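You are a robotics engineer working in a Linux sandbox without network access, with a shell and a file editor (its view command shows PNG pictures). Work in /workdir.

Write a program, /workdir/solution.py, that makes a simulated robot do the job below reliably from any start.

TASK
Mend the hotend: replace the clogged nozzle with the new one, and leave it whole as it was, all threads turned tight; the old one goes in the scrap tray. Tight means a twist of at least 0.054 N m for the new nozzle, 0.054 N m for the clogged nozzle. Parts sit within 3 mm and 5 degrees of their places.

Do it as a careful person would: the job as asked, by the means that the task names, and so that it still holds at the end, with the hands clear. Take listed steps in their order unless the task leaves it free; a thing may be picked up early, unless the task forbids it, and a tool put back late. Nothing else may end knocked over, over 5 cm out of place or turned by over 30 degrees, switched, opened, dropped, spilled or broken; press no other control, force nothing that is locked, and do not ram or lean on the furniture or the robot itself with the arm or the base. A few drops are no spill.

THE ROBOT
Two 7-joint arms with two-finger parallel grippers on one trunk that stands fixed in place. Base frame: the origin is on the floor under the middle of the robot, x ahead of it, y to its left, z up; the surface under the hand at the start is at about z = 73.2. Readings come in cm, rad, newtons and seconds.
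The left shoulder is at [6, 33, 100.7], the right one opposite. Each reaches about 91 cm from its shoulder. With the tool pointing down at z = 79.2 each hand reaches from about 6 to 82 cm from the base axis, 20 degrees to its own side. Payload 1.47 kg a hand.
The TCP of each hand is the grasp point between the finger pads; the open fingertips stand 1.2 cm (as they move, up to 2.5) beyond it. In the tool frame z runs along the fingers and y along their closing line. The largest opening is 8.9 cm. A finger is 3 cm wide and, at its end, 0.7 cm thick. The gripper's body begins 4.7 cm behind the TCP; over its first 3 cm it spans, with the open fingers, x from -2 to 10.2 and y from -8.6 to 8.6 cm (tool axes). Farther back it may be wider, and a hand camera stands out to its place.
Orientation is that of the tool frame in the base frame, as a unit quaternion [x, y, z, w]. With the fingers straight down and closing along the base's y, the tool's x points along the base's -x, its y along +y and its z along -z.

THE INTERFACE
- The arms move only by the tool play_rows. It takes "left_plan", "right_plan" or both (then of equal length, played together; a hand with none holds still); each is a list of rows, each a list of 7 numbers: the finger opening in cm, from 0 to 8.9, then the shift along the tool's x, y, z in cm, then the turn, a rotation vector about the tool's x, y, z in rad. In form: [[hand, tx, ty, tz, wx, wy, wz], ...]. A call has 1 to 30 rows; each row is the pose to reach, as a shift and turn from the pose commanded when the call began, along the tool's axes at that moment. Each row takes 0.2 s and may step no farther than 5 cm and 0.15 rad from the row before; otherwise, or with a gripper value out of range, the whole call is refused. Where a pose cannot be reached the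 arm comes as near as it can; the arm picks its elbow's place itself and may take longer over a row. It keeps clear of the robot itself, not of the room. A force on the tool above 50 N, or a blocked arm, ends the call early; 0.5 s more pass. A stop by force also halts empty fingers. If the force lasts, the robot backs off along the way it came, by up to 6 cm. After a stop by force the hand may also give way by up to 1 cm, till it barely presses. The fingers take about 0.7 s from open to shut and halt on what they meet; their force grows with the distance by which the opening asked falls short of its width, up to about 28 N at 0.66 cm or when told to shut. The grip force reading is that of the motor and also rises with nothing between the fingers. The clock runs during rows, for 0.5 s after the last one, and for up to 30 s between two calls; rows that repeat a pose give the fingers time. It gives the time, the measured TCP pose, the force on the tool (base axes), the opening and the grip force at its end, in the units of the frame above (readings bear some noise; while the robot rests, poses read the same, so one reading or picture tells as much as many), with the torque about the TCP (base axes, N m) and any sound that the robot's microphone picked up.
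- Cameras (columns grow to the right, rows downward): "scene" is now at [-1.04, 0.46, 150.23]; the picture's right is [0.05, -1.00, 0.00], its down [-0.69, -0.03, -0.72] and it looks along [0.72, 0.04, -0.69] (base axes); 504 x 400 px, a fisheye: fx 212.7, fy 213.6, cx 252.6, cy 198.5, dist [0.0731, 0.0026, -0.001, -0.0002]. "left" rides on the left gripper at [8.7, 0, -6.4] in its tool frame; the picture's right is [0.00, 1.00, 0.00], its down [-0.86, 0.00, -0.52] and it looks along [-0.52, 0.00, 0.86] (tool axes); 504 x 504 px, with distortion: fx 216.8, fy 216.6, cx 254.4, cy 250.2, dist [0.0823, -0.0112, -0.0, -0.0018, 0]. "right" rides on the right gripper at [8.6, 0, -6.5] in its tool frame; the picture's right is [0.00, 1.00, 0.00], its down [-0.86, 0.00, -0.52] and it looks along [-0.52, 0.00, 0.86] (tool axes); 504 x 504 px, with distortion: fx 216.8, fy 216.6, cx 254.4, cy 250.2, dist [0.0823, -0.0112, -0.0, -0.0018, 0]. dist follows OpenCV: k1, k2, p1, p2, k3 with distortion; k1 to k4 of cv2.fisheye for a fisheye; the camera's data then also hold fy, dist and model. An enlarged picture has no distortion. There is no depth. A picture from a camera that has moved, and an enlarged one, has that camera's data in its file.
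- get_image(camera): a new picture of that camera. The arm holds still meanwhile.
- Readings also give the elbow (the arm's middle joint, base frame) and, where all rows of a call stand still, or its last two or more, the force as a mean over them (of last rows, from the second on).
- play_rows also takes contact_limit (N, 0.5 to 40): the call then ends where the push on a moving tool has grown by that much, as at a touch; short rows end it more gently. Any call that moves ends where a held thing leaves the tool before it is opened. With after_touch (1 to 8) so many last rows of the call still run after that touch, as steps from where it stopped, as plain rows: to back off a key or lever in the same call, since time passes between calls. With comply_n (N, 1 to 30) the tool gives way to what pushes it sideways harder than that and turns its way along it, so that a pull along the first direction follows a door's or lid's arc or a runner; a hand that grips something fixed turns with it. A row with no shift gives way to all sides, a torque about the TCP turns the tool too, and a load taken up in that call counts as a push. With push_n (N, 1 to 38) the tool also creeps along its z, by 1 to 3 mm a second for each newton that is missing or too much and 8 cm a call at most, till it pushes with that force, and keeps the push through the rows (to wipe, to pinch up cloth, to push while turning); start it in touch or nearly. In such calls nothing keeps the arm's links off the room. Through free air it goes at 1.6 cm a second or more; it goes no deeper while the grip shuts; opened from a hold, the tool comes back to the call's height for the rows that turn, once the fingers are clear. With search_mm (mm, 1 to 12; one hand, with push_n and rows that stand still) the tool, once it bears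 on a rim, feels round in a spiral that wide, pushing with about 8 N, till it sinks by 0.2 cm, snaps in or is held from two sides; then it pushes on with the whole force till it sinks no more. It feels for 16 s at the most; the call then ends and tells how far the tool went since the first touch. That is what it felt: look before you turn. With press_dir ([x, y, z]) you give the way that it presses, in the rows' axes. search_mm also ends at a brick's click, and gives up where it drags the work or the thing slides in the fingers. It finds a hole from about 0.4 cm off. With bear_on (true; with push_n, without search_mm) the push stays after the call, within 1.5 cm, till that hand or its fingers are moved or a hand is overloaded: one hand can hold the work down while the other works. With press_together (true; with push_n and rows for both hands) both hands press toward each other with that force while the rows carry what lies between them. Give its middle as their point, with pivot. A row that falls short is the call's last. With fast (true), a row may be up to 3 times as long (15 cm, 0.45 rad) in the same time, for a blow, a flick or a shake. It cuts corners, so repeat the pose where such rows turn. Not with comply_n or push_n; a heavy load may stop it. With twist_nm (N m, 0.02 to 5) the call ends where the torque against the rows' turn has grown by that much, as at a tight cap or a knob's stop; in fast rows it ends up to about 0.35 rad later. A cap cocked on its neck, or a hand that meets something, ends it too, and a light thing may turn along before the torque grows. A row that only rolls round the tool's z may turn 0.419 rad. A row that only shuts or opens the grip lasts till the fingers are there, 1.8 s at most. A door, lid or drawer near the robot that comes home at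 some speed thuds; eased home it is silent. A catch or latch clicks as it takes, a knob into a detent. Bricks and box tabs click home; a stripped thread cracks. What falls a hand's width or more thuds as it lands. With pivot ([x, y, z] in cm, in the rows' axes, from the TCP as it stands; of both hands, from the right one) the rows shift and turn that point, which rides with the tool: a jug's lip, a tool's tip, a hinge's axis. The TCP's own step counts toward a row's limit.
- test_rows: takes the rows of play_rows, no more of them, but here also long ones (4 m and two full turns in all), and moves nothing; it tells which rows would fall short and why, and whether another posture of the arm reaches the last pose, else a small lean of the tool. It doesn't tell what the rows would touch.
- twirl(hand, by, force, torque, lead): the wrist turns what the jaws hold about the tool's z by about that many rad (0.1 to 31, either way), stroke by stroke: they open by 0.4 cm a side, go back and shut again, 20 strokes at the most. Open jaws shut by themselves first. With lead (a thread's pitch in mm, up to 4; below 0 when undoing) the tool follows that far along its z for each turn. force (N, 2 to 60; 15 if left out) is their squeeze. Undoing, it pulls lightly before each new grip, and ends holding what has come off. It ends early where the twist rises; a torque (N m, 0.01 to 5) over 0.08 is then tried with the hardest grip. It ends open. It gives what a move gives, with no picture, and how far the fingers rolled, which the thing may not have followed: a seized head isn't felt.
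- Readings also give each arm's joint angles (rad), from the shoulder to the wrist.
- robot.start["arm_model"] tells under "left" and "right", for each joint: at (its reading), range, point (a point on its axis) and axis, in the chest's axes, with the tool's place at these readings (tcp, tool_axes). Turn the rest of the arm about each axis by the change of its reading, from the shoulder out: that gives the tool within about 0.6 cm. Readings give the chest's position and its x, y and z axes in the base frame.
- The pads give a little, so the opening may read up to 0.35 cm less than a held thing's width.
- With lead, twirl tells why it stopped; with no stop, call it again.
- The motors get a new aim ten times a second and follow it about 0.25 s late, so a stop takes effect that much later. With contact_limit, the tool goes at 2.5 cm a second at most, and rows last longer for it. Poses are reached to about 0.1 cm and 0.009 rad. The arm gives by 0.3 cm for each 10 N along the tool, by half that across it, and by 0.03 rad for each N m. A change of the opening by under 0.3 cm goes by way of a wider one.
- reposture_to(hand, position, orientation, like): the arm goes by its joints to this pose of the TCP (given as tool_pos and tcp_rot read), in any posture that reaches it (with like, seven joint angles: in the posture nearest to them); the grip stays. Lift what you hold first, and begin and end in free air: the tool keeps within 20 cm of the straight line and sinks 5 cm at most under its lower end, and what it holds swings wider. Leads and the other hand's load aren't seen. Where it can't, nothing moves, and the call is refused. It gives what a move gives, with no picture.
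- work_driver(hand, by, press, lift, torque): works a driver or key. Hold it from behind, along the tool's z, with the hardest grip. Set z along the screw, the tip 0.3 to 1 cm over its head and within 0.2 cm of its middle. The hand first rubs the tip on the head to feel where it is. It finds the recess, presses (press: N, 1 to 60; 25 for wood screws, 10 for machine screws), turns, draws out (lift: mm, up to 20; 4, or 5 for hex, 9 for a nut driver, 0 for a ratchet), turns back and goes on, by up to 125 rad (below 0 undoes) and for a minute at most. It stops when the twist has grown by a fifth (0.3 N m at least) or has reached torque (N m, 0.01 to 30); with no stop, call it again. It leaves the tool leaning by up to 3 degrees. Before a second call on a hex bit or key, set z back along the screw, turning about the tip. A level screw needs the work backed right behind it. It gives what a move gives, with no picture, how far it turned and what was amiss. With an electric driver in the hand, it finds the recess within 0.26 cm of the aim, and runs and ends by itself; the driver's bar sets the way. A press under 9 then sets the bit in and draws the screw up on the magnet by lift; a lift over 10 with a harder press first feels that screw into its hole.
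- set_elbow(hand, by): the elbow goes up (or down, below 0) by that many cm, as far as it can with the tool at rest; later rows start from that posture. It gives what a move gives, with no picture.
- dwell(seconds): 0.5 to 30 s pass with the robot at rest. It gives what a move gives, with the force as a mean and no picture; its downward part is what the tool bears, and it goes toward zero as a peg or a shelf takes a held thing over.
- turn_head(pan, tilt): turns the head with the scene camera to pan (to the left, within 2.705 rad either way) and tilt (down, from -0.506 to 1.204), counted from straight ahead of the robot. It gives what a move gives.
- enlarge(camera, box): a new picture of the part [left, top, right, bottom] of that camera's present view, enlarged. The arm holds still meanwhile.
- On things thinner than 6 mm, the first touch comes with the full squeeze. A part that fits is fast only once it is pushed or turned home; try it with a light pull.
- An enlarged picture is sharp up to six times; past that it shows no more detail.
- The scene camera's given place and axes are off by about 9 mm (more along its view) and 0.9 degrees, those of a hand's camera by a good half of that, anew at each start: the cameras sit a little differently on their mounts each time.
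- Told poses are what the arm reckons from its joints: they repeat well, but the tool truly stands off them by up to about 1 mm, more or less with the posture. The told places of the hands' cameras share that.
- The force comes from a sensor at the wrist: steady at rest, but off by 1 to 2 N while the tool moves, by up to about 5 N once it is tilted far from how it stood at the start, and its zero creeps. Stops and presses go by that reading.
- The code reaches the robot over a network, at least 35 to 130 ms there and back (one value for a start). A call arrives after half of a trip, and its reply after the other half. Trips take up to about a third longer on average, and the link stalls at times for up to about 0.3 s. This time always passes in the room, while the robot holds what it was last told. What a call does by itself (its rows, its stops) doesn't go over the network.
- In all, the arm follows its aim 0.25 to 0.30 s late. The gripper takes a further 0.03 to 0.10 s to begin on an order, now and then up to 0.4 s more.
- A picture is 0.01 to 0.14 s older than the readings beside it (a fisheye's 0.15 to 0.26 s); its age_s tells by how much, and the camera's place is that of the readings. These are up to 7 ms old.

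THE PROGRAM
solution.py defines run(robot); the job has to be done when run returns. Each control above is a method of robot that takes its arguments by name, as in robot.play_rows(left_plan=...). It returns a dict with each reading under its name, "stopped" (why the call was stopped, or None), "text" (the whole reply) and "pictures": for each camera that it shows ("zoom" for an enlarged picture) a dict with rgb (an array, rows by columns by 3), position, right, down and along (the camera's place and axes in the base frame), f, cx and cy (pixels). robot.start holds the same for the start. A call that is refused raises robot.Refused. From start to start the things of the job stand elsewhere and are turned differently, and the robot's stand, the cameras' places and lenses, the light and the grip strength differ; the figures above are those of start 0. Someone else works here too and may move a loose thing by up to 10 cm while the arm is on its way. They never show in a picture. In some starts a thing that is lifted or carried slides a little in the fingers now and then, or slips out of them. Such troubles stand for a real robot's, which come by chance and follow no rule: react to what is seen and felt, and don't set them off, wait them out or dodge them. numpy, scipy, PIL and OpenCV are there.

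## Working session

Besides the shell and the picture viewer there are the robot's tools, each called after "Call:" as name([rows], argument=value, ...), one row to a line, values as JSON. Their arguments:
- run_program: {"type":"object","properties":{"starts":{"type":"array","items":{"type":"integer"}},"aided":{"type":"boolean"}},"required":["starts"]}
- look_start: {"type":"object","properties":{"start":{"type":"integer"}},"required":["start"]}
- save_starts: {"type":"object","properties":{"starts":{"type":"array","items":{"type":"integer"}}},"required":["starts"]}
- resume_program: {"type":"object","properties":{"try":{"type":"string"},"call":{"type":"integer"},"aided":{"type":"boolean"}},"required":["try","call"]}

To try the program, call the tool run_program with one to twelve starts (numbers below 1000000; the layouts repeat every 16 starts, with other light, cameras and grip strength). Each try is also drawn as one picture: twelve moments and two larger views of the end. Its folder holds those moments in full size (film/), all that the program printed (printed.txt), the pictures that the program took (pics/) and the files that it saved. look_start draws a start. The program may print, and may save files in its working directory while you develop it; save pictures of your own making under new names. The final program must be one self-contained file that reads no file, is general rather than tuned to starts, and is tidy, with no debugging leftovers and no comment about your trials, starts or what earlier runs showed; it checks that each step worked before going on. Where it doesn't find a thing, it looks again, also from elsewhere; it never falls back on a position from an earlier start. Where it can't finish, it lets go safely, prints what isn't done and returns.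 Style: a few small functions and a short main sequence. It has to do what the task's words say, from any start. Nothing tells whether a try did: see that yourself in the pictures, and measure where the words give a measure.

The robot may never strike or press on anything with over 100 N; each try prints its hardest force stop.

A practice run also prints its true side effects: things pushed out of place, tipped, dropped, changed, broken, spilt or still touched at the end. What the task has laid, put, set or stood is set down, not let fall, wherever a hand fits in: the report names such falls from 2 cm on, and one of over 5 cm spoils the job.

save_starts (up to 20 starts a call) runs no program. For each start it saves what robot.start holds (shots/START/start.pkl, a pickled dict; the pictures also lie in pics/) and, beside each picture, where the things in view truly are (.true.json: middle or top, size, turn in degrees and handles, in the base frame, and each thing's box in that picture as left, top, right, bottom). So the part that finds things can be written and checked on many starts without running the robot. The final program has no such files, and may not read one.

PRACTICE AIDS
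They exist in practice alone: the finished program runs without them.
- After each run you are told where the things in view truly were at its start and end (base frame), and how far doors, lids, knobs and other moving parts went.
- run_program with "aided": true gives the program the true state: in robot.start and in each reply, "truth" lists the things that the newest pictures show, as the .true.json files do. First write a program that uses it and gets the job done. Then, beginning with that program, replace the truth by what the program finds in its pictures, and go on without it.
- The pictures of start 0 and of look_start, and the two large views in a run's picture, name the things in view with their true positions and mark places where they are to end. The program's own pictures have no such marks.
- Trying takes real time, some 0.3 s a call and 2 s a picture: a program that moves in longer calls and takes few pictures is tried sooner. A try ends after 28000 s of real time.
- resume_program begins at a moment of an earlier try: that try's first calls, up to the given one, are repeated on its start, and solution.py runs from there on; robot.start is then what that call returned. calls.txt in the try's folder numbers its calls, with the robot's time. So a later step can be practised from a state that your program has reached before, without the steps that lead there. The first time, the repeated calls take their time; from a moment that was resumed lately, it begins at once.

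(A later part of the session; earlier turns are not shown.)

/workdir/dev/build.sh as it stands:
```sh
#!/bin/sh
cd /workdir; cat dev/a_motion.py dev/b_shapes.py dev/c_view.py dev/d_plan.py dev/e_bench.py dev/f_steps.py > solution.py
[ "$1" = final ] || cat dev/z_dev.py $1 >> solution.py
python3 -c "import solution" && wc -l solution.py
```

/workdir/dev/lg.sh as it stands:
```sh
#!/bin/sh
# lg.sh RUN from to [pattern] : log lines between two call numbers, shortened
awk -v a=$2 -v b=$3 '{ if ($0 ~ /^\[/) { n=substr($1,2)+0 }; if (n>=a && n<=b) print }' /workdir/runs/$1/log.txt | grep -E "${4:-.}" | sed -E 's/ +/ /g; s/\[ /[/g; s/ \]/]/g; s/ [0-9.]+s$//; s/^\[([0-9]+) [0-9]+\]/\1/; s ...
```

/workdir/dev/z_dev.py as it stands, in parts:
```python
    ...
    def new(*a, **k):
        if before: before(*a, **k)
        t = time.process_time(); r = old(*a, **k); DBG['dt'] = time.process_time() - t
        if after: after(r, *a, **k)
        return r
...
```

```bash
cd /workdir; for s in 0 5 9 12; do echo == $s; n=$(grep XXXX runs/040_start$s/log.txt | head -1 | sed -E 's/^\[([0-9]+).*/\1/'); dev/lg.sh 040_start$s $n 999 'reach|sweep|!!|XX|fit (heater|fan).*v \[[0-9]+,|=====' | cut -c1-150 | head -24; done
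```

```text
== 0
176 XXXX jammed NEW
176 ===== screw_in
183 reach NEW [37.85 -9.19 76.2] yaw 160 tilt -45 room 0.15
208 reach NEW [58.99 -2.52 83.97] yaw 150 tilt 0 room 0.80
225 ===== fake COV
225 ===== bring COV on_seat
231 fit COV v [49, 50] merit 0.85 at [58.99 11.04 73.25]  hd -2 shift [-0.02 -0.02 0.03] err [-0.01 -0.06 0.09] 0
236 sweep COV [61.4 11.04 76.05] way [-1. 0.] to [55.42 11.06 82.03]
!! Setback: the fingers had no room round the COV.
244 fit COV v [51, 52] merit 0.86 at [53.02 11.14 73.22]  hd -7 shift [0.01 0.12 -0.04] err [0.02 -0.06 0.05] 0
244 reach COV [53.02 11.14 76.62] yaw -180 tilt 0 room 3.91
269 fit COV v [55, 56] merit 0.76 at [58.98 -2.51 79.84]  hd -2 shift [-0.01 0.01 -0.01] err [-0.02 -0.01 0.07] 0
269 ===== fake DUCT
269 ===== bring DUCT on_seat
275 fit DUCT v [57, 58] merit 0.74 at [42.07 9. 73.24]  hd -0 shift [0. 0.04 -0.06] err [-0.03 -0. 0.09] 0
275 reach DUCT [42.07 9. 77.02] yaw -90 tilt 0 room 4.84
297 fit DUCT v [61, 62] merit 0.53 at [58.98 -2.5 78.85]  hd -0 shift [-0.03 -0.02 -0.03] err [-0.02 -0. -0.] 0
!! The hotend is mended.
== 5
178 XXXX jammed NEW
178 ===== screw_in
185 reach NEW [41.51 -4.97 76.2] yaw -167 tilt -45 room 0.96
211 reach NEW [59.05 2.58 83.94] yaw -60 tilt 0 room 0.80
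228 ===== fake COV
228 ===== bring COV on_seat
234 fit COV v [49, 50] merit 0.79 at [74.03 15.07 73.25]  hd -2 shift [0.03 0.02 0.02] err [0.03 0.17 0.08] 0
239 sweep COV [71.71 15.7 76.05] way [0.97 -0.26] to [75.83 14.58 82.01]
!! Setback: the fingers had no room round the COV.
247 fit COV v [51, 52] merit 0.85 at [78.36 13.8 73.2]  hd -3 shift [0.02 -0.09 -0.05] err [0.06 0.1 0.03] 0
247 reach COV [78.2 14.07 76.57] yaw -60 tilt 10 room 4.79
272 fit COV v [55, 56] merit 0.80 at [59.04 2.59 79.83]  hd 0 shift [-0.01 -0. 0.02] err [0.04 0.09 0.07] 0
272 ===== fake DUCT
272 ===== bring DUCT on_seat
278 fit DUCT v [57, 58] merit 0.63 at [41.01 14.06 73.17] axis [0. -0.01 1.] hd 0 shift [0.03 -0.03 -0.09] err [0.02 0.05 0.02] 0
278 reach DUCT [41.03 14.04 76.95] yaw 90 tilt 0 room 4.82
301 fit DUCT v [61, 62] merit 0.50 at [59.1 2.63 78.79] axis [-0.01 -0. 1.] hd -0 shift [0.04 0.01 -0.02] err [0.09 0.13 -0.06] 0
!! The hotend is mended.
== 9
176 XXXX jammed NEW
176 ===== screw_in
183 reach NEW [38.47 -5.42 76.28] yaw -164 tilt -45 room 1.49
205 reach NEW [59.03 2.54 83.97] yaw 150 tilt 0 room 0.80
222 ===== fake COV
222 ===== bring COV on_seat
228 fit COV v [49, 50] merit 0.90 at [75.03 14.02 73.23]  hd 177 shift [0. 0. 0.03] err [0.02 0.02 0.06] 0
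232 sweep COV [72.93 12.82 76.02] way [0.87 0.5] to [72.94 12.78 83.14]
!! Setback: the fingers had no room round the COV.
240 fit COV v [51, 52] merit 0.88 at [75.04 14.03 73.22]  hd 177 shift [0.01 -0.01 -0.01] err [0.04 0.03 0.05] 0
245 sweep COV [72.62 14.03 76.01] way [1. 0.] to [75.71 14.15 81.96]
!! Setback: the fingers had no room round the COV.
253 fit COV v [53, 54] merit 0.84 at [78.44 13.92 73.21]  hd 176 shift [0.1 -0.18 -0.01] err [0.04 0.02 0.04] 0
253 reach COV [78.12 13.92 76.58] yaw -0 tilt 10 room 4.29
277 fit COV v [57, 58] merit 0.80 at [59.05 2.55 79.82]  hd 179 shift [0. -0.02 -0.05] err [0.05 0.04 0.05] 0
277 ===== fake DUCT
277 ===== bring DUCT on_seat
283 fit DUCT v [59, 60] merit 0.75 at [41.97 14.05 73.19] axis [0.01 -0. 1.] hd 180 shift [-0. 0.01 -0.01] err [-0.01 0.04 0.04] 0
283 reach DUCT [41.99 14.04 76.97] yaw 90 tilt 0 room 4.83
305 fit DUCT v [63, 64] merit 0.54 at [59.05 2.52 78.82]  hd -180 shift [0.03 -0.03 -0.03] err [0.04 0.02 -0.03] 0
!! The hotend is mended.
== 12
169 XXXX no jam
169 ===== screw_in
175 reach NEW [39.83 7.64 76.29] yaw -179 tilt -45 room 0.29
200 reach NEW [58.99 2.63 84.06] yaw -0 tilt 0 room 0.80
217 ===== fake COV
217 ===== bring COV on_seat
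223 fit COV v [49, 50] merit 0.88 at [59.95 16.09 73.29] axis [0.01 -0.01 1.] hd -4 shift [-0.02 0.01 -0.06] err [-0.05 0.08 0.13] 0
228 sweep COV [62.29 15.46 76.08] way [-0.97 0.26] to [56.44 17.03 82.05]
!! Setback: the fingers had no room round the COV.
236 fit COV v [51, 52] merit 0.88 at [54.08 17.67 73.32] axis [0. -0.01 1.] hd -3 shift [0.02 0.02 0.02] err [-0.01 0.06 0.15] 0
236 reach COV [54.09 17.66 76.72] yaw -180 tilt 0 room 4.76
261 fit COV v [55, 56] merit 0.65 at [58.96 2.64 79.97]  hd 3 shift [-0.03 0.02 -0.] err [-0.04 0.14 0.2] 0
261 ===== fake DUCT
261 ===== bring DUCT on_seat
267 fit DUCT v [57, 58] merit 0.48 at [41.91 13.74 73.33] axis [0.01 0.01 1.] hd 0 shift [-0.08 0.03 0.] err [-0.08 0.05 0.18] 0
267 reach DUCT [41.92 13.76 77.11] yaw 90 tilt 0 room 4.82
292 fit DUCT v [61, 62] merit 0.57 at [59.02 2.6 78.96]  hd -0 shift [0.02 -0.01 0.] err [0.01 0.11 0.11] 0
!! The hotend is mended.
```

```bash
cd /workdir; dev/lg.sh 040_start9 228 246; dev/lg.sh 040_start5 234 240;  sed -n 229,246p runs/040_start9/calls.txt | cut -c1-200; ls runs/040_start9 | grep -v pkl
```

```text
228 fit COV v [49, 50] merit 0.90 at [75.03 14.02 73.23]  hd 177 shift [0. 0. 0.03] err [0.02 0.02 0.06] 0
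231 play_rows 4 stopped: stopped in row 13 (left hand): the force on the tool changed by as much as was asked; the commanded pose now lies on the row's line, as far along as t z 77.08 F [-0.7, 0.6, -0
232 sweep COV [72.93 12.82 76.02] way [0.87 0.5] to [72.94 12.78 83.14]
!! Setback: the fingers had no room round the COV.
240 fit COV v [51, 52] merit 0.88 at [75.04 14.03 73.22]  hd 177 shift [0.01 -0.01 -0.01] err [0.04 0.03 0.05] 0
245 sweep COV [72.62 14.03 76.01] way [1. 0.] to [75.71 14.15 81.96]
!! Setback: the fingers had no room round the COV.
234 fit COV v [49, 50] merit 0.79 at [74.03 15.07 73.25]  hd -2 shift [0.03 0.02 0.02] err [0.03 0.17 0.08] 0
239 sweep COV [71.71 15.7 76.05] way [0.97 -0.26] to [75.83 14.58 82.01]
!! Setback: the fingers had no room round the COV.
229 624.8 s play_rows
230 631.1 s reposture_to
231 634.2 s play_rows
232 636.0 s play_rows
233 637.4 s play_rows
234 639.2 s play_rows
235 640.4 s reposture_to
236 641.4 s dwell
237 641.5 s enlarge
238 644.2 s reposture_to
239 645.3 s dwell
240 645.3 s enlarge
241 655.0 s play_rows
242 657.0 s reposture_to
243 660.2 s play_rows
244 662.8 s play_rows
245 665.1 s play_rows
246 666.6 s play_rows
calls.txt
film
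film.png
log.txt
pics
printed.txt
solution.py
```

```bash
cd /workdir; dev/build.sh final; awk 'length>120' solution.py; python3 -m pyflakes solution.py 2>&1 | head; cat dev/c_view.py
```

```text
1173 solution.py
python3.13: No module named pyflakes


# Seeing.

def camera_frame(picture):
    axes = np.array([picture[k] for k in ("right", "down", "along")]).T
    return pose(picture["position"], Rotation.from_matrix(axes).as_matrix())


class View:
    """A picture of an arm's camera. It shares that camera's error: its true frame in the told one."""

    def __init__(self, picture, arm):
        self.rgb = cv2.GaussianBlur(picture["rgb"].astype(np.float32), (0, 0), 0.8)
        tones = np.log((self.rgb + 4) / (arm.mat_colour + 4), dtype=np.float32)
        self.tones = np.dstack([tones[..., 0] - tones[..., 1], tones[..., 2] - tones[..., 1], tones.max(2)])
        self.tool, self.told, self.error = arm.tool, arm.tool @ arm.mount, arm.camera_error
        self.fingers = (hand(round(arm.gap, 1))[0], self.tool)
        self.focal = np.array([picture["f"], picture.get("fy", picture["f"])])
        self.centre = np.array([picture["cx"], picture["cy"]])
        self.dist = picture.get("dist", np.zeros(2))

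    def eye(self):
        return (self.told @ self.error)[:3, 3]

    def scale(self, point):
        """Pixels for each cm."""
        return self.focal[0] / norm(point - self.eye())

    def project(self, points, error=None):
        frame = self.told @ (self.error if error is None else error)
        local = (np.asarray(points) - frame[:3, 3]) @ frame[:3, :3]
        flat = local[..., :2] / np.maximum(local[..., 2:], 0.1)
        r2 = np.minimum((flat ** 2).sum(-1, keepdims=True), 3)
        return flat * (1 + r2 * (self.dist[0] + r2 * self.dist[1])) * self.focal + self.centre

    def mask(self, colour):
        return cv2.inRange(self.tones, *COLOURS[colour]).astype(np.float32) / 255

    def outline(self, shape, frame, margin=0):
        """Where the picture would show a shape, and so many cm round it."""
        drawn = np.zeros(self.rgb.shape[:2], np.uint8)
        for part in shape.parts:
            pixels = np.rint(self.project(apply(frame, part.corners))).astype(np.int32)
            cv2.fillConvexPoly(drawn, cv2.convexHull(pixels), 1)
        return cv2.dilate(drawn, np.ones((int(2 * margin * self.scale(frame[:3, 3])) + 1,) * 2)) > 0

    def blank(self, things):
        """Take the colour out of the picture where these things are."""
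        for shape, frame in things:
            self.tones[self.outline(shape, frame, 1.5)] = -99

    def shows(self, colour, points, blur=1.0):
        """How far the picture has this colour at these points, from 0 to 1."""
        return sample(cv2.GaussianBlur(self.mask(colour), (0, 0), blur), self.project(points))


def sample(image, pixels):
    pixels = np.clip(pixels, -9, 9999).astype(np.float32)
    flat = np.resize(pixels, (-(-pixels.size // 2000), 1000, 2))
    values = cv2.remap(image, flat, None, cv2.INTER_LINEAR).reshape(-1, *image.shape[2:])
    return values[:pixels.size // 2].reshape(pixels.shape[:-1] + image.shape[2:])


def distance(things, points):
    return np.min([shape.distance(apply(inv(frame), points)) for shape, frame in things], axis=0)


def in_sight(points, eye, things):
    rays = points + unit(eye - points) * np.geomspace(0.04, 9, 28)[:, None, None]
    return distance(things, rays).min(0) > -0.012


def spot(shape, views, places, rots, floor=-np.inf):
    """By colour, the best frame for each turn, with its middle at one of the places: (merit, frame), best first."""
    colour, blur = shape.swatches[0][0], shape.bounds.half.min() / 2
    merit = np.min([v.shows(colour, places, np.clip(blur * v.scale(places.mean(0)), 1, 12)) for v in views], axis=0)
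    places = places[np.argsort(-merit)[:np.clip(np.sum(merit > 0.25 * merit.max()), 1, 2500)]]
    merit = 1.0 * (places[:, 2:] + ((shape.corners - shape.middle) @ rots[:, 2].T).min(0) > floor)
    for view, (colour, points, weight) in itertools.product(views, shape.swatches):
        share = view.shows(colour, places[:, None, None] + (points - shape.middle) @ rots.transpose(0, 2, 1)).mean(-1)
        merit *= (1 - max(weight, 0) + weight * share) ** (1 / len(views))
    found = [(m.max(), pose(places[m.argmax()] - rot @ shape.middle, rot)) for m, rot in zip(merit.T, rots)]
    return sorted(found, key=lambda item: -item[0])


def overlap(shape, frame, view):
    """How well the shape's outline matches the patch of its colour, from 0 to 1."""
    mask = view.mask(shape.swatches[0][0]) > 0
    drawn, near = view.outline(shape, frame), view.outline(shape, frame, 0.3 * shape.size)
    return np.count_nonzero(drawn & mask) / (np.count_nonzero(drawn | mask & near) + 1)


def match_outline(shape, frame, views, axes=(Z,)):
    """Shift a frame and turn it about the axes till the shape's outline lies best on the patches of its colour."""
    def moved(by):
        return middle @ pose(by[:3] * shape.size, turn(2 * by[3:] @ axes)) @ inv(middle) @ frame

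    middle, simplex = pose(apply(frame, shape.middle)), -0.15 * np.eye(4 + len(axes), 3 + len(axes))
    return moved(minimize(lambda by: -sum(overlap(shape, moved(by), view) for view in views), simplex[-1],
                          method="Nelder-Mead", options={"initial_simplex": simplex, "maxfev": 90 * len(axes)}).x)


def hunt(view, pixels, normals, reach):
    """The shift in the picture that lays these edge points best on edges of their direction."""
    steps = np.arange(-reach, reach + 1, 3)
    shifts = np.stack(np.meshgrid(steps, steps), axis=-1).reshape(-1, 1, 2)
    spots, across = pixels[::2] + shifts, 2.5 * normals[::2]
    contrast = norm(sample(view.rgb, spots + across) - sample(view.rgb, spots - across), axis=2)
    merit = np.sqrt(np.minimum(contrast, 60)).mean(1).reshape(len(steps), -1)
    return shifts[cv2.GaussianBlur(merit, (0, 0), 0.8).argmax(), 0]


def match_edges(shape, frame, view, others, reach, roam=0):
    """For each edge point in sight: the point, its normal in the picture, the edge found and its weight."""
    points, ways = shape.edges(apply(inv(frame), view.eye()))
    pixels = view.project(apply(frame, points))
    keep = in_sight(apply(frame, points), view.eye(), [(shape, frame), view.fingers, *others])
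    keep &= np.all((pixels > reach + 4) & (pixels < np.array(view.rgb.shape[1::-1]) - reach - 4), axis=1)
    keep[0] |= not keep.any()
    points, ways, pixels = points[keep], ways[keep], pixels[keep]
    along = unit(view.project(apply(frame, points + 0.01 * ways)) - pixels + 1e-9)
    normals = along[:, ::-1] * [1, -1]
    if roam:
        pixels = pixels + hunt(view, pixels, normals, roam)
    offsets = np.arange(-reach - 2, reach + 3)
    spots = pixels[:, None] + normals[:, None] * offsets[:, None]
    colours = np.mean([sample(view.rgb, spots + along[:, None] * k) for k in (-1.5, 0, 1.5)], axis=0)
    slope = norm(colours[:, 2:] - colours[:, :-2], axis=2)
    left, mid, right = slope[:, :-2], slope[:, 1:-1], slope[:, 2:]
    merit = np.sqrt(mid) * ((mid >= left) & (mid > right)) * np.exp(-0.7 * (offsets[2:-2] / reach) ** 2)
    pick = np.arange(len(points)), merit.argmax(1)
    fine = 0.5 * (right - left)[pick] / np.maximum((2 * mid - left - right)[pick], 1e-6)
    found = pixels + normals * (pick[1] - reach + np.clip(fine, -0.5, 0.5))[:, None]
    weight = np.clip((mid[pick] - 5) / 15, 0, 1) * (merit[pick] > 0) / max(len(points), 60)
    return points, normals, found, weight


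def fit(shape, frame, views, slack, others=(), roam=0, axes=np.eye(3), calibrate=False):
    """Lay a shape's edges on the pictures'. Gives the least share of edges found in a view, and its frame.

    slack: how far it may be off, as shifts along and turns about the axes. others: things that may hide it.
    roam: how many pixels it may be off. With calibrate, the camera's error is fitted too and kept.
    """
    slack = np.r_[slack, CAMERA_SLACK if calibrate else []]
    centre, error = pose(apply(frame, shape.middle), axes), views[0].error.copy()

    def frames(change):
        change = change * slack
        moved = centre @ pose(change[:3], turn(change[3:6])) @ inv(centre) @ frame
        return moved, error @ pose(change[6:9], turn(change[9:])) if calibrate else None

    def misses(change):
        moved, camera = frames(change)
        return [((view.project(apply(moved, points), camera) - found) * normals).sum(1)
                for view, (points, normals, found, _) in zip(views, matches)]

    change = np.zeros(len(slack))
    widest = max(3, 0.3 * views[0].scale(frame[:3, 3]))
    for reach, roam in zip(np.minimum((12, 10, 7, 5, 3, 3), int(widest)), (roam, roam // 3, 0, 0, 0, 0)):
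        matches = [match_edges(shape, frames(change)[0], view, others, reach, roam) for view in views]
        trust = 40 * np.concatenate([m[3] for m in matches])
        for lenience in (max(roam, 1), 1, 1):
            miss = np.concatenate(misses(change))
            slope = np.array([np.concatenate(misses(change + d)) - miss for d in 1e-3 * np.eye(len(slack))]) * 1e3
            weight = trust / (1 + (miss / (0.4 * reach * lenience)) ** 2) ** 2
            change -= np.linalg.solve(slope * weight @ slope.T + np.eye(len(slack)), slope @ (weight * miss) + change)
        if calibrate:
            views[0].error[:] = frames(change)[1]
    return min(m[3] @ (np.abs(miss) < 2) for m, miss in zip(matches, misses(change))), frames(change)[0]


def best_fit(shape, starts, views, slacks, **options):
    """The best of the fits from several frames. Earlier frames and slacks have the benefit of the doubt."""
    fits = []
    for (i, start), (j, slack) in itertools.product(enumerate(starts), enumerate(slacks)):
        share, frame = fit(shape, start, views, slack, **options)
        merit = share * np.mean([overlap(shape, frame, view) for view in views])
        fits.append((merit * 0.9 ** (min(i, 1) + j), merit, frame))
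    return max(fits, key=lambda item: item[0])[1:]


def right_way_round(shape, frame, views):
    """The cover's outline and the duct's are much the same end for end; the lines inside tell which end is which."""
    marks = COVER_MARKS if shape is COVER else shape
    ends = frame, frame @ pose(2 * shape.middle, turn(X * np.pi))
    return max(ends, key=lambda end: sum(fit(marks, end, [view], [0.05] * 3 + [0] * 3)[0] for view in views))
```

Call:
run_program(starts=[216,217,218,219,220,221,222,223])

```text
start 216: the program ran to its end; ended at 628 s after 263 calls; force stops 0; side effects: none; picture: runs/041_start216/film.png
truly, at the start (base frame, cm): new nozzle middle [49.2, 5.1, 74.9], turned -44.0 degrees; heater cover middle [59.0, -2.5, 81.0], turned -180.0 degrees; fan duct middle [59.0, -2.5, 80.8], turned -180.0 degrees; scrap top [79.1, 1.9, 73.6], turned 145.0 degrees; hotend leaflet middle [65.9, -23.4, 86.5], turned 176.0 degrees
truly, at the end (base frame, cm): new nozzle middle [59.0, -2.5, 81.2], turned -41.0 degrees; heater cover middle [59.0, -2.5, 81.0], turned -180.0 degrees; fan duct middle [59.0, -2.5, 80.8], turned 180.0 degrees; clogged nozzle middle [77.3, 2.0, 74.3], turned -64.0 degrees; scrap top [79.1, 1.8, 73.6], turned 145.0 degrees; hotend leaflet middle [65.9, -23.4, 86.5], turned 176.0 degrees; scrap tray middle [79.1, 1.8, 74.6], turned 145.0 degrees
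Setback: the fan duct has moved.
The hotend is mended.

start 217: the program ran to its end; ended at 656 s after 267 calls; force stops 0; side effects: none; picture: runs/041_start217/film.png
truly, at the start (base frame, cm): new nozzle middle [50.9, 2.1, 75.3], turned -98.0 degrees; heater cover middle [59.0, 2.5, 81.0], turned -180.0 degrees; fan duct middle [59.0, 2.5, 80.8], turned -180.0 degrees; clogged nozzle middle [59.0, 2.5, 81.2], turned -180.0 degrees; scrap top [79.5, 0.0, 73.6], turned -167.0 degrees; hotend leaflet middle [58.6, -20.4, 86.5], turned -173.0 degrees
truly, at the end (base frame, cm): new nozzle middle [59.0, 2.5, 81.2], turned -97.0 degrees; heater cover middle [59.0, 2.5, 81.0], turned 178.0 degrees; fan duct middle [59.0, 2.5, 80.8], turned -180.0 degrees; clogged nozzle middle [77.0, -0.1, 74.3], turned -162.0 degrees; scrap top [79.5, 0.0, 73.6], turned -167.0 degrees; hotend leaflet middle [58.6, -20.4, 86.5], turned -173.0 degrees; scrap tray middle [79.5, 0.0, 74.6], turned -167.0 degrees; terminal plug middle [98.2, 1.7, 75.0], turned -180.0 degrees
Setback: the fingers missed the heater cover.
The hotend is mended.

start 218: the program ran to its end; ended at 626 s after 247 calls; force stops 0; side effects: none; picture: runs/041_start218/film.png
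truly, at the start (base frame, cm): new nozzle middle [32.5, 0.6, 73.9], turned 82.0 degrees; fan duct middle [59.0, 2.5, 80.8], turned -180.0 degrees; scrap top [81.3, 4.2, 73.6], turned 176.0 degrees
truly, at the end (base frame, cm): new nozzle middle [59.0, 2.5, 81.2], turned -172.0 degrees; heater cover middle [59.0, 2.5, 81.0], turned -180.0 degrees; fan duct middle [59.0, 2.5, 80.8], turned 180.0 degrees; clogged nozzle middle [79.0, 4.8, 74.3], turned -83.0 degrees; scrap top [81.3, 4.1, 73.6], turned 177.0 degrees; hotend leaflet middle [71.4, -18.7, 86.5], turned 173.0 degrees; scrap tray middle [81.3, 4.1, 74.6], turned 177.0 degrees; terminal plug middle [98.2, 1.7, 75.0], turned -180.0 degrees
The hotend is mended.

start 219: the program ran to its end; ended at 634 s after 263 calls; force stops 0; side effects: none; picture: runs/041_start219/film.png
truly, at the start (base frame, cm): new nozzle middle [64.3, -1.0, 74.9], turned 27.0 degrees; heater cover middle [54.0, 2.5, 81.0], turned -180.0 degrees; fan duct middle [54.0, 2.5, 80.8], turned -180.0 degrees; clogged nozzle middle [54.0, 2.5, 81.2], turned -180.0 degrees; scrap top [65.4, 12.9, 73.6], turned -168.0 degrees; hotend leaflet middle [57.9, -22.2, 86.5], turned -179.0 degrees; scrap tray middle [65.4, 12.9, 74.6], turned -168.0 degrees
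truly, at the end (base frame, cm): new nozzle middle [54.0, 2.5, 81.2], turned 29.0 degrees; heater cover middle [54.0, 2.5, 81.0], turned 173.0 degrees; fan duct middle [54.0, 2.5, 80.8], turned 180.0 degrees; clogged nozzle middle [64.8, 11.7, 75.3], turned -60.0 degrees; scrap top [65.5, 12.8, 73.6], turned -168.0 degrees; hotend leaflet middle [57.9, -22.2, 86.5], turned -179.0 degrees; scrap tray middle [65.5, 12.8, 74.6], turned -168.0 degrees
The hotend is mended.

start 220: the program ran to its end; ended at 617 s after 244 calls; force stops 0; side effects: none; picture: runs/041_start220/film.png
truly, at the start (base frame, cm): new nozzle middle [70.6, 10.4, 74.9], turned 133.0 degrees; heater cover middle [59.0, 2.5, 81.0], turned -180.0 degrees; fan duct middle [59.0, 2.5, 80.8], turned -180.0 degrees; clogged nozzle middle [59.0, 2.5, 81.2], turned 180.0 degrees; scrap top [71.3, -11.4, 73.6], turned -174.0 degrees; hotend leaflet middle [67.6, -28.5, 86.5], turned -180.0 degrees; scrap tray middle [71.3, -11.4, 74.6], turned -174.0 degrees
truly, at the end (base frame, cm): new nozzle middle [59.0, 2.5, 81.2], turned 137.0 degrees; heater cover middle [59.0, 2.5, 81.0], turned -168.0 degrees; fan duct middle [59.0, 2.5, 80.8], turned 180.0 degrees; clogged nozzle middle [71.3, -10.9, 74.3], turned -149.0 degrees; scrap top [71.3, -11.4, 73.6], turned -174.0 degrees; scrap tray middle [71.3, -11.4, 74.6], turned -174.0 degrees; hotend leaflet middle [67.6, -28.5, 86.5], turned -180.0 degrees; terminal plug middle [98.2, 1.7, 75.0], turned 180.0 degrees
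The hotend is mended.

start 221: the program ran to its end; ended at 641 s after 259 calls; force stops 0; side effects: none; picture: runs/041_start221/film.png
truly, at the start (base frame, cm): new nozzle middle [54.8, -6.9, 74.9], turned 84.0 degrees; fan duct middle [59.0, 2.5, 80.8], turned -180.0 degrees; scrap top [81.2, -0.2, 73.6], turned -173.0 degrees; hotend leaflet middle [67.8, -26.4, 86.5], turned 175.0 degrees
truly, at the end (base frame, cm): new nozzle middle [59.0, 2.5, 81.2], turned 87.0 degrees; heater cover middle [59.0, 2.5, 81.0], turned -179.0 degrees; fan duct middle [59.0, 2.5, 80.8], turned 180.0 degrees; clogged nozzle middle [79.1, -0.8, 74.3], turned -159.0 degrees; scrap top [81.2, -0.2, 73.6], turned -173.0 degrees; hotend leaflet middle [67.8, -26.4, 86.5], turned 175.0 degrees; scrap tray middle [81.2, -0.2, 74.6], turned -173.0 degrees
The hotend is mended.

start 222: the program ran to its end; ended at 625 s after 270 calls; force stops 0; side effects: none; picture: runs/041_start222/film.png
truly, at the start (base frame, cm): new nozzle middle [47.7, 10.6, 74.9], turned 149.0 degrees; heater cover middle [59.0, 2.5, 81.0], turned -180.0 degrees; fan duct middle [59.0, 2.5, 80.8], turned -180.0 degrees; scrap top [81.2, 2.0, 73.6], turned -148.0 degrees; hotend leaflet middle [56.0, -24.5, 86.5], turned -169.0 degrees
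truly, at the end (base frame, cm): new nozzle middle [59.0, 2.5, 81.2], turned 152.0 degrees; heater cover middle [59.0, 2.5, 81.0], turned -180.0 degrees; fan duct middle [59.0, 2.5, 80.8], turned -180.0 degrees; clogged nozzle middle [79.4, 1.6, 74.3], turned -119.0 degrees; scrap top [81.2, 2.0, 73.6], turned -148.0 degrees; hotend leaflet middle [56.0, -24.5, 86.5], turned -169.0 degrees; scrap tray middle [81.2, 2.0, 74.6], turned -148.0 degrees
The hotend is mended.

start 223: the program ran to its end; ended at 637 s after 252 calls; force stops 0; side effects: none; picture: runs/041_start223/film.png
truly, at the start (base frame, cm): new nozzle middle [46.6, -8.7, 74.9], turned 159.0 degrees; heater cover middle [59.0, 2.5, 81.0], turned -180.0 degrees; fan duct middle [59.0, 2.5, 80.8], turned -180.0 degrees; clogged nozzle middle [59.0, 2.5, 81.2], turned -180.0 degrees; scrap top [73.9, 6.8, 73.6], turned -171.0 degrees; hotend leaflet middle [64.7, -25.7, 86.5], turned 165.0 degrees
truly, at the end (base frame, cm): new nozzle middle [59.0, 2.5, 81.2], turned 162.0 degrees; heater cover middle [59.0, 2.5, 81.0], turned -180.0 degrees; fan duct middle [59.0, 2.5, 80.8], turned -180.0 degrees; clogged nozzle middle [72.9, 7.7, 75.3], turned -61.0 degrees; scrap top [73.9, 6.8, 73.6], turned -171.0 degrees; scrap tray middle [73.9, 6.8, 74.6], turned -171.0 degrees; hotend leaflet middle [64.7, -25.7, 86.5], turned 165.0 degrees; terminal plug middle [98.2, 1.7, 75.0], turned -180.0 degrees
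The hotend is mended.
```

View /workdir/runs/041_start217/film.png

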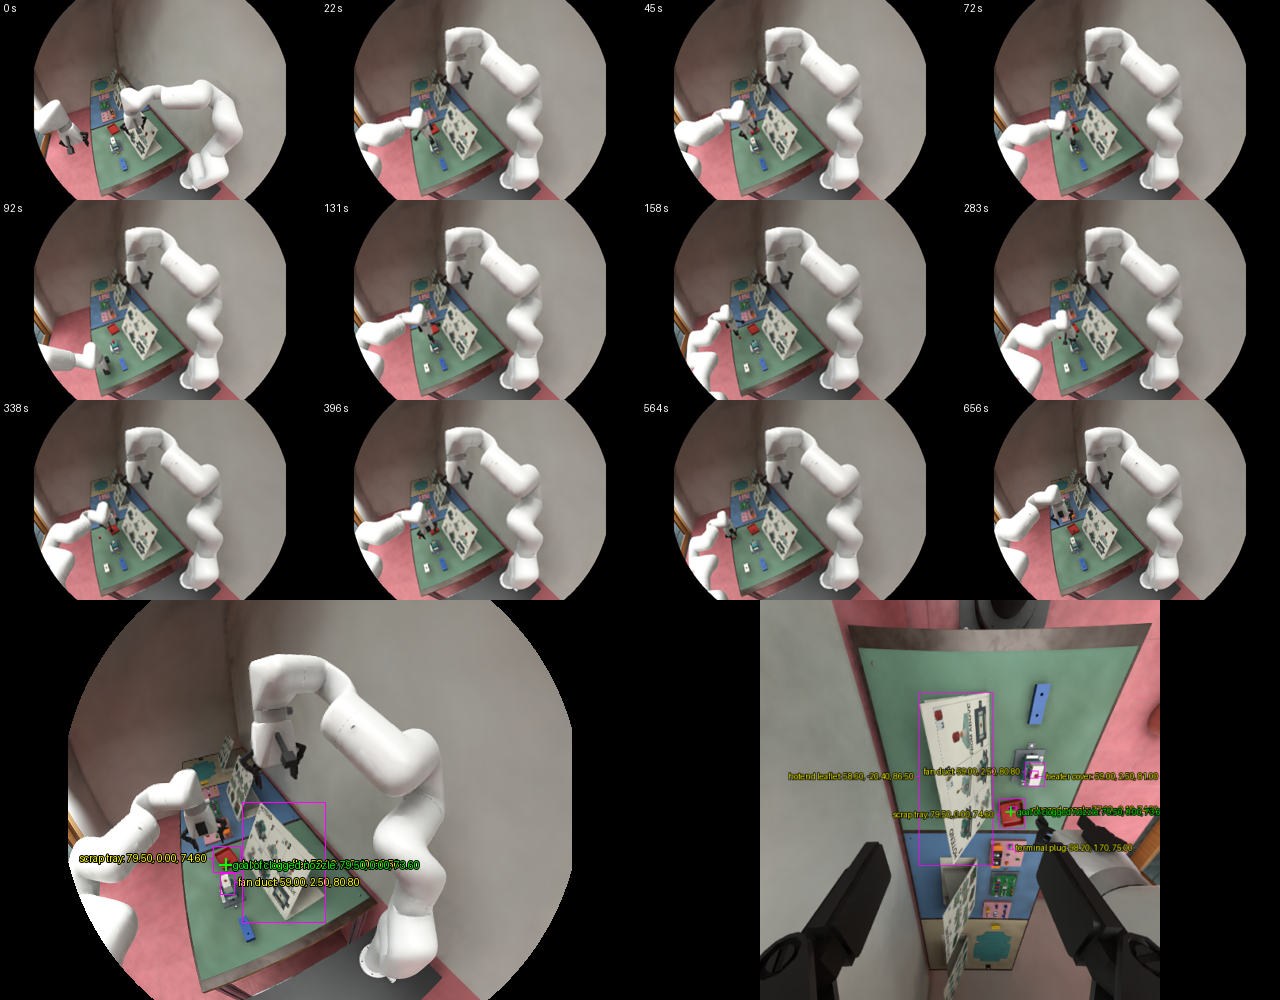

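```bash
cd /workdir; cp solution.py dev/sol_v2.py; cat runs/041_start217/printed.txt; awk '{print $4}' runs/041_start217/calls.txt | sort | uniq -c; grep -n twirl runs/041_start217/calls.txt; ls runs/041_start217/pics/*.png | xargs -n1 basename | tr '\n' ' '
```

```text
Setback: the fingers missed the heater cover.
The hotend is mended.
     57 dwell
     55 enlarge
      2 get_image
     95 play_rows
     53 reposture_to
      5 twirl
112:112 283.1 s twirl
113:113 300.2 s twirl
177:177 475.9 s twirl
178:178 496.2 s twirl
179:179 507.9 s twirl
000_left.png 000_right.png 000_scene.png 007_left.png 009_right.png 012_zoom.png 014_zoom.png 018_zoom.png 021_zoom.png 025_zoom.png 029_zoom.png 032_zoom.png 036_zoom.png 040_zoom.png 044_zoom.png 049_zoom.png 058_zoom.png 072_zoom.png 076_zoom.png 080_zoom.png 083_zoom.png 088_zoom.png 096_zoom.png 109_zoom.png 112_zoom.png 116_zoom.png 120_zoom.png 123_zoom.png 126_zoom.png 131_zoom.png 142_zoom.png 144_zoom.png 156_zoom.png 160_zoom.png 163_zoom.png 166_zoom.png 170_zoom.png 173_zoom.png 177_zoom.png 185_zoom.png 197_zoom.png 200_zoom.png 204_zoom.png 217_zoom.png 220_zoom.png 223_zoom.png 226_zoom.png 231_zoom.png 240_zoom.png 243_zoom.png 247_zoom.png 255_zoom.png 266_zoom.png 269_zoom.png 273_zoom.png 276_zoom.png 280_zoom.png 288_zoom.png 299_zoom.png 302_zoom.png 
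```

```bash
cd /workdir; python3 - <<'E'
from PIL import Image, ImageDraw
ns=[217,220,223,226,231,240,243,247]
S=Image.new('RGB',(4*300,2*300))
for i,n in enumerate(ns):
    im=Image.open(f'runs/041_start217/pics/{n:03d}_zoom.png').convert('RGB').resize((300,300)); ImageDraw.Draw(im).text((4,4),str(n),fill='yellow'); S.paste(im,(i%4*300,i//4*300))
S.save('/tmp/a.png')
E
```

```text
(no output)
```

View /tmp/a.png

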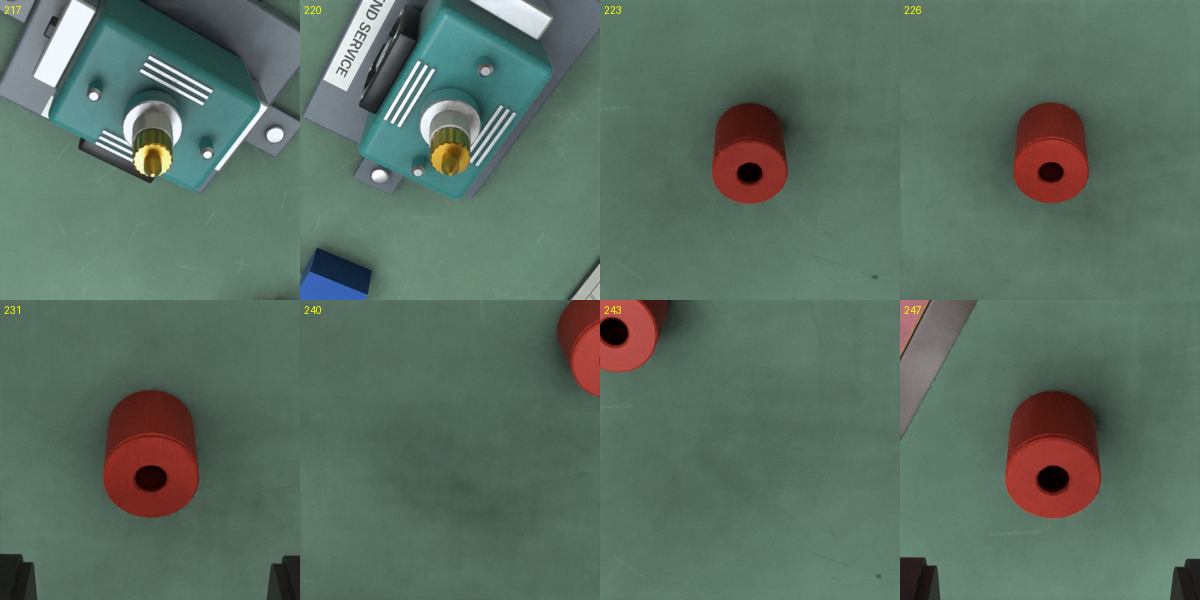

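Call:
run_program(starts=[224,225,226,227,228,229,230,231])

```text
start 224: the program ran to its end; ended at 666 s after 286 calls; force stops 0; side effects: none; picture: runs/042_start224/film.png
truly, at the start (base frame, cm): new nozzle middle [47.7, -7.2, 73.9], turned 66.0 degrees; heater cover middle [59.0, -2.5, 81.0], turned -180.0 degrees; fan duct middle [59.0, -2.5, 80.8], turned -180.0 degrees; clogged nozzle middle [59.0, -2.5, 81.2], turned -180.0 degrees; scrap top [74.3, -1.4, 73.6], turned -148.0 degrees; hotend leaflet middle [65.7, -33.2, 86.5], turned -178.0 degrees; scrap tray middle [74.3, -1.4, 74.6], turned -148.0 degrees
truly, at the end (base frame, cm): new nozzle middle [59.0, -2.5, 81.2], turned 80.0 degrees; heater cover middle [59.0, -2.5, 81.0], turned 172.0 degrees; fan duct middle [59.0, -2.5, 80.8], turned -180.0 degrees; clogged nozzle middle [73.0, -0.5, 74.3], turned -151.0 degrees; scrap top [74.4, -1.4, 73.6], turned -148.0 degrees; scrap tray middle [74.4, -1.4, 74.6], turned -148.0 degrees; hotend leaflet middle [65.7, -33.2, 86.5], turned -178.0 degrees; terminal plug middle [98.2, -3.3, 75.0], turned -180.0 degrees
Setback: the fingers missed the heater cover.
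The hotend is mended.

start 225: the program ran to its end; ended at 611 s after 265 calls; force stops 0; side effects: none; picture: runs/042_start225/film.png
truly, at the start (base frame, cm): new nozzle middle [47.6, -9.0, 74.9], turned -52.0 degrees; heater cover middle [59.0, 2.5, 81.0], turned -180.0 degrees; fan duct middle [59.0, 2.5, 80.8], turned -180.0 degrees; clogged nozzle middle [59.0, 2.5, 81.2], turned -180.0 degrees; scrap top [72.0, 11.0, 73.6], turned 163.0 degrees; hotend leaflet middle [62.6, -28.6, 86.5], turned 171.0 degrees; scrap tray middle [72.0, 11.0, 74.6], turned 163.0 degrees
truly, at the end (base frame, cm): new nozzle middle [59.0, 2.5, 81.2], turned -49.0 degrees; heater cover middle [59.0, 2.5, 81.0], turned 180.0 degrees; fan duct middle [59.0, 2.5, 80.8], turned -179.0 degrees; clogged nozzle middle [73.1, 11.7, 75.3], turned -124.0 degrees; scrap top [72.0, 11.0, 73.6], turned 163.0 degrees; scrap tray middle [72.0, 11.0, 74.6], turned 163.0 degrees; hotend leaflet middle [62.6, -28.6, 86.5], turned 171.0 degrees
Setback: the fingers missed the fan duct.
The hotend is mended.

start 226: the program ran to its end; ended at 580 s after 258 calls; force stops 0; side effects: none; picture: runs/042_start226/film.png
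truly, at the start (base frame, cm): new nozzle middle [79.4, -21.3, 74.9], turned -131.0 degrees; heater cover middle [72.5, -16.0, 81.0], turned -90.0 degrees; fan duct middle [72.5, -16.0, 80.8], turned -90.0 degrees; scrap top [63.0, 2.6, 73.6], turned -78.0 degrees; scrap tray middle [63.0, 2.6, 74.6], turned -78.0 degrees
truly, at the end (base frame, cm): new nozzle middle [72.5, -16.0, 81.2], turned -127.0 degrees; heater cover middle [72.5, -16.0, 81.0], turned -90.0 degrees; fan duct middle [72.5, -16.0, 80.8], turned -90.0 degrees; clogged nozzle middle [64.1, 2.0, 75.3], turned -1.0 degrees; scrap top [63.0, 2.6, 73.6], turned -78.0 degrees; hotend leaflet middle [96.5, -21.2, 86.5], turned -104.0 degrees; scrap tray middle [63.0, 2.6, 74.6], turned -78.0 degrees
The hotend is mended.

start 227: the program ran to its end; ended at 589 s after 251 calls; force stops 0; side effects: none; picture: runs/042_start227/film.png
truly, at the start (base frame, cm): new nozzle middle [79.9, -35.3, 74.9], turned 117.0 degrees; heater cover middle [72.5, -26.0, 81.0], turned -90.0 degrees; fan duct middle [72.5, -26.0, 80.8], turned -90.0 degrees; scrap top [66.3, -3.9, 73.6], turned -81.0 degrees
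truly, at the end (base frame, cm): new nozzle middle [72.5, -26.0, 81.2], turned 121.0 degrees; heater cover middle [72.5, -26.0, 81.0], turned -90.0 degrees; fan duct middle [72.5, -26.0, 80.8], turned -90.0 degrees; clogged nozzle middle [67.4, -4.5, 75.3], turned -32.0 degrees; scrap top [66.4, -3.9, 73.6], turned -81.0 degrees; hotend leaflet middle [96.5, -34.1, 86.5], turned -96.0 degrees; scrap tray middle [66.4, -3.9, 74.6], turned -81.0 degrees
The hotend is mended.

start 228: the program ran to its end; ended at 576 s after 247 calls; force stops 0; side effects: none; picture: runs/042_start228/film.png
truly, at the start (base frame, cm): new nozzle middle [38.7, 3.7, 75.3], turned 101.0 degrees; heater cover middle [59.0, 2.5, 81.0], turned -180.0 degrees; fan duct middle [59.0, 2.5, 80.8], turned -180.0 degrees; clogged nozzle middle [59.0, 2.5, 81.2], turned -180.0 degrees; scrap top [74.9, 11.1, 73.6], turned -179.0 degrees; scrap tray middle [74.9, 11.1, 74.6], turned -179.0 degrees; hotend leaflet middle [69.5, -26.6, 86.5], turned -173.0 degrees
truly, at the end (base frame, cm): new nozzle middle [59.0, 2.5, 81.2], turned 106.0 degrees; heater cover middle [59.0, 2.5, 81.0], turned -180.0 degrees; fan duct middle [59.0, 2.5, 80.8], turned 179.0 degrees; clogged nozzle middle [74.0, 10.0, 75.3], turned 179.0 degrees; scrap top [74.9, 11.1, 73.6], turned -179.0 degrees; scrap tray middle [74.9, 11.1, 74.6], turned -179.0 degrees; hotend leaflet middle [69.5, -26.6, 86.5], turned -173.0 degrees
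The hotend is mended.

start 229: the program ran to its end; ended at 587 s after 261 calls; force stops 0; side effects: none; picture: runs/042_start229/film.png
truly, at the start (base frame, cm): new nozzle middle [46.5, -8.6, 74.9], turned 13.0 degrees; heater cover middle [59.0, 2.5, 81.0], turned -180.0 degrees; fan duct middle [59.0, 2.5, 80.8], turned -180.0 degrees; clogged nozzle middle [59.0, 2.5, 81.2], turned -180.0 degrees; scrap top [75.3, 0.2, 73.6], turned -162.0 degrees; hotend leaflet middle [57.5, -26.2, 86.5], turned 171.0 degrees
truly, at the end (base frame, cm): new nozzle middle [59.0, 2.5, 81.2], turned 15.0 degrees; heater cover middle [59.0, 2.5, 81.0], turned 180.0 degrees; fan duct middle [59.0, 2.5, 80.8], turned -180.0 degrees; clogged nozzle middle [73.7, 1.4, 74.3], turned 26.0 degrees; scrap top [75.3, 0.2, 73.6], turned -162.0 degrees; scrap tray middle [75.3, 0.2, 74.6], turned -162.0 degrees; hotend leaflet middle [57.5, -26.2, 86.5], turned 171.0 degrees; terminal plug middle [98.2, 1.7, 75.0], turned -180.0 degrees
The hotend is mended.

start 230: the program ran to its end; ended at 954 s after 473 calls; force stops 3, the hardest at 50 N; side effects: none; picture: runs/042_start230/film.png
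truly, at the start (base frame, cm): new nozzle middle [47.6, 0.3, 74.9], turned 148.0 degrees; heater cover middle [59.0, 2.5, 81.0], turned -180.0 degrees; fan duct middle [59.0, 2.5, 80.8], turned -180.0 degrees; scrap top [66.1, 12.2, 73.6], turned 158.0 degrees; hotend leaflet middle [72.4, -19.6, 86.5], turned -176.0 degrees
truly, at the end (base frame, cm): new nozzle middle [59.0, 2.5, 81.2], turned 158.0 degrees; heater cover middle [59.0, 2.5, 81.0], turned -164.0 degrees; fan duct middle [59.0, 2.5, 80.8], turned 0.0 degrees; clogged nozzle middle [65.9, 13.5, 74.3], turned -114.0 degrees; scrap top [67.5, 11.5, 73.6], turned 166.0 degrees; scrap tray middle [67.5, 11.5, 74.6], turned 166.0 degrees; hotend leaflet middle [72.4, -19.6, 86.5], turned -176.0 degrees; terminal plug middle [98.2, 1.7, 75.0], turned -180.0 degrees
Setback: the fan duct slipped out of the fingers.
Setback: the fan duct has moved.
Setback: the fan duct does not go down into its place.
The hotend is mended.

start 231: the program ran to its end; ended at 602 s after 251 calls; force stops 0; side effects: none; picture: runs/042_start231/film.png
truly, at the start (base frame, cm): new nozzle middle [53.2, 14.9, 74.9], turned -121.0 degrees; heater cover middle [59.0, 2.5, 81.0], turned -180.0 degrees; fan duct middle [59.0, 2.5, 80.8], turned -180.0 degrees; clogged nozzle middle [59.0, 2.5, 81.2], turned -180.0 degrees; scrap top [72.3, 10.3, 73.6], turned -147.0 degrees; hotend leaflet middle [63.7, -18.7, 86.5], turned -176.0 degrees
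truly, at the end (base frame, cm): new nozzle middle [59.0, 2.5, 81.2], turned -119.0 degrees; heater cover middle [59.0, 2.5, 81.0], turned 180.0 degrees; fan duct middle [59.0, 2.5, 80.8], turned 180.0 degrees; clogged nozzle middle [72.1, 8.9, 75.3], turned -61.0 degrees; scrap top [72.3, 10.3, 73.6], turned -147.0 degrees; hotend leaflet middle [63.7, -18.7, 86.5], turned -176.0 degrees; scrap tray middle [72.3, 10.3, 74.6], turned -147.0 degrees; terminal plug middle [98.2, 1.7, 75.0], turned -180.0 degrees
The hotend is mended.
```

View /workdir/runs/042_start230/film.png

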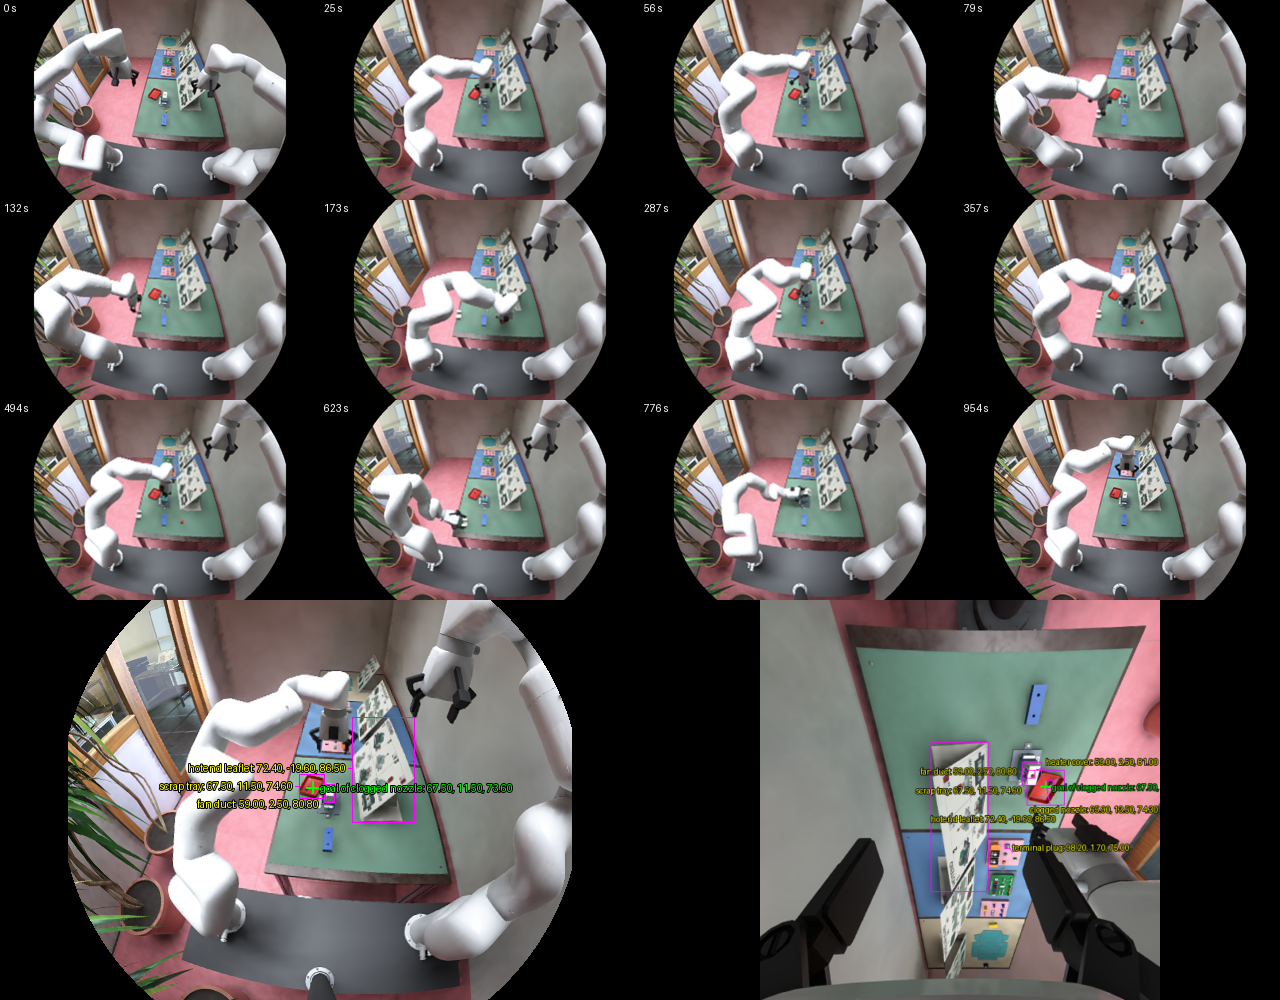

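```bash
cd /workdir; cat runs/042_start230/printed.txt; grep -v -E "dwell|enlarge|reposture_to|play_rows$" runs/042_start230/calls.txt | head -20; ls runs/042_start230/pics/*.png | xargs -n1 basename | sed 's/_zoom.png//' | tr '\n' ' '; dev/build.sh
```

```text
Setback: the fan duct slipped out of the fingers.
Setback: the fan duct has moved.
Setback: the fan duct does not go down into its place.
The hotend is mended.
6 6.3 s get_image
8 7.5 s get_image
66 110.5 s get_image
72 122.7 s get_image
130 287.0 s twirl
131 304.0 s twirl
195 460.7 s twirl
196 482.8 s twirl
197 494.1 s twirl
000_left.png 000_right.png 000_scene.png 007_left.png 009_right.png 012 014 018 021 025 028 032 035 039 043 048 057 066 069 073 076 080_left.png 083 087_left.png 090 094 098 101 106 115 127 131 134 138 141 144 149 160 162 174 177 180 184 187 190 195 202 214 217 221 235 238 242 245 250 258 266 278 281 284 287 292 296 299 303 311 322 325 330 337 348 352 356 364 372 378 383 388 393 398 403 412 420 428 436 444 450 458 461 466 475 486 489 494 501 512 515 1246 solution.py
```

Call:
run_program(starts=[230], aided=true)

```text
start 230: the program ran to its end; ended at 637 s after 304 calls; force stops 0; side effects: none; picture: runs/043_start230/film.png
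truly, at the start (base frame, cm): new nozzle middle [47.6, 0.3, 74.9], turned 148.0 degrees; heater cover middle [59.0, 2.5, 81.0], turned -180.0 degrees; fan duct middle [59.0, 2.5, 80.8], turned -180.0 degrees; scrap top [66.1, 12.2, 73.6], turned 158.0 degrees; hotend leaflet middle [72.4, -19.6, 86.5], turned -176.0 degrees
truly, at the end (base frame, cm): new nozzle middle [59.0, 2.5, 81.2], turned 152.0 degrees; heater cover middle [59.0, 2.5, 81.0], turned 178.0 degrees; fan duct middle [59.0, 2.5, 80.8], turned -180.0 degrees; clogged nozzle middle [67.2, 12.8, 75.3], turned -120.0 degrees; scrap top [66.1, 12.2, 73.6], turned 158.0 degrees; scrap tray middle [66.1, 12.2, 74.6], turned 158.0 degrees; hotend leaflet middle [72.4, -19.6, 86.5], turned -176.0 degrees; terminal plug middle [98.2, 1.7, 75.0], turned -180.0 degrees
The hotend is mended.
```

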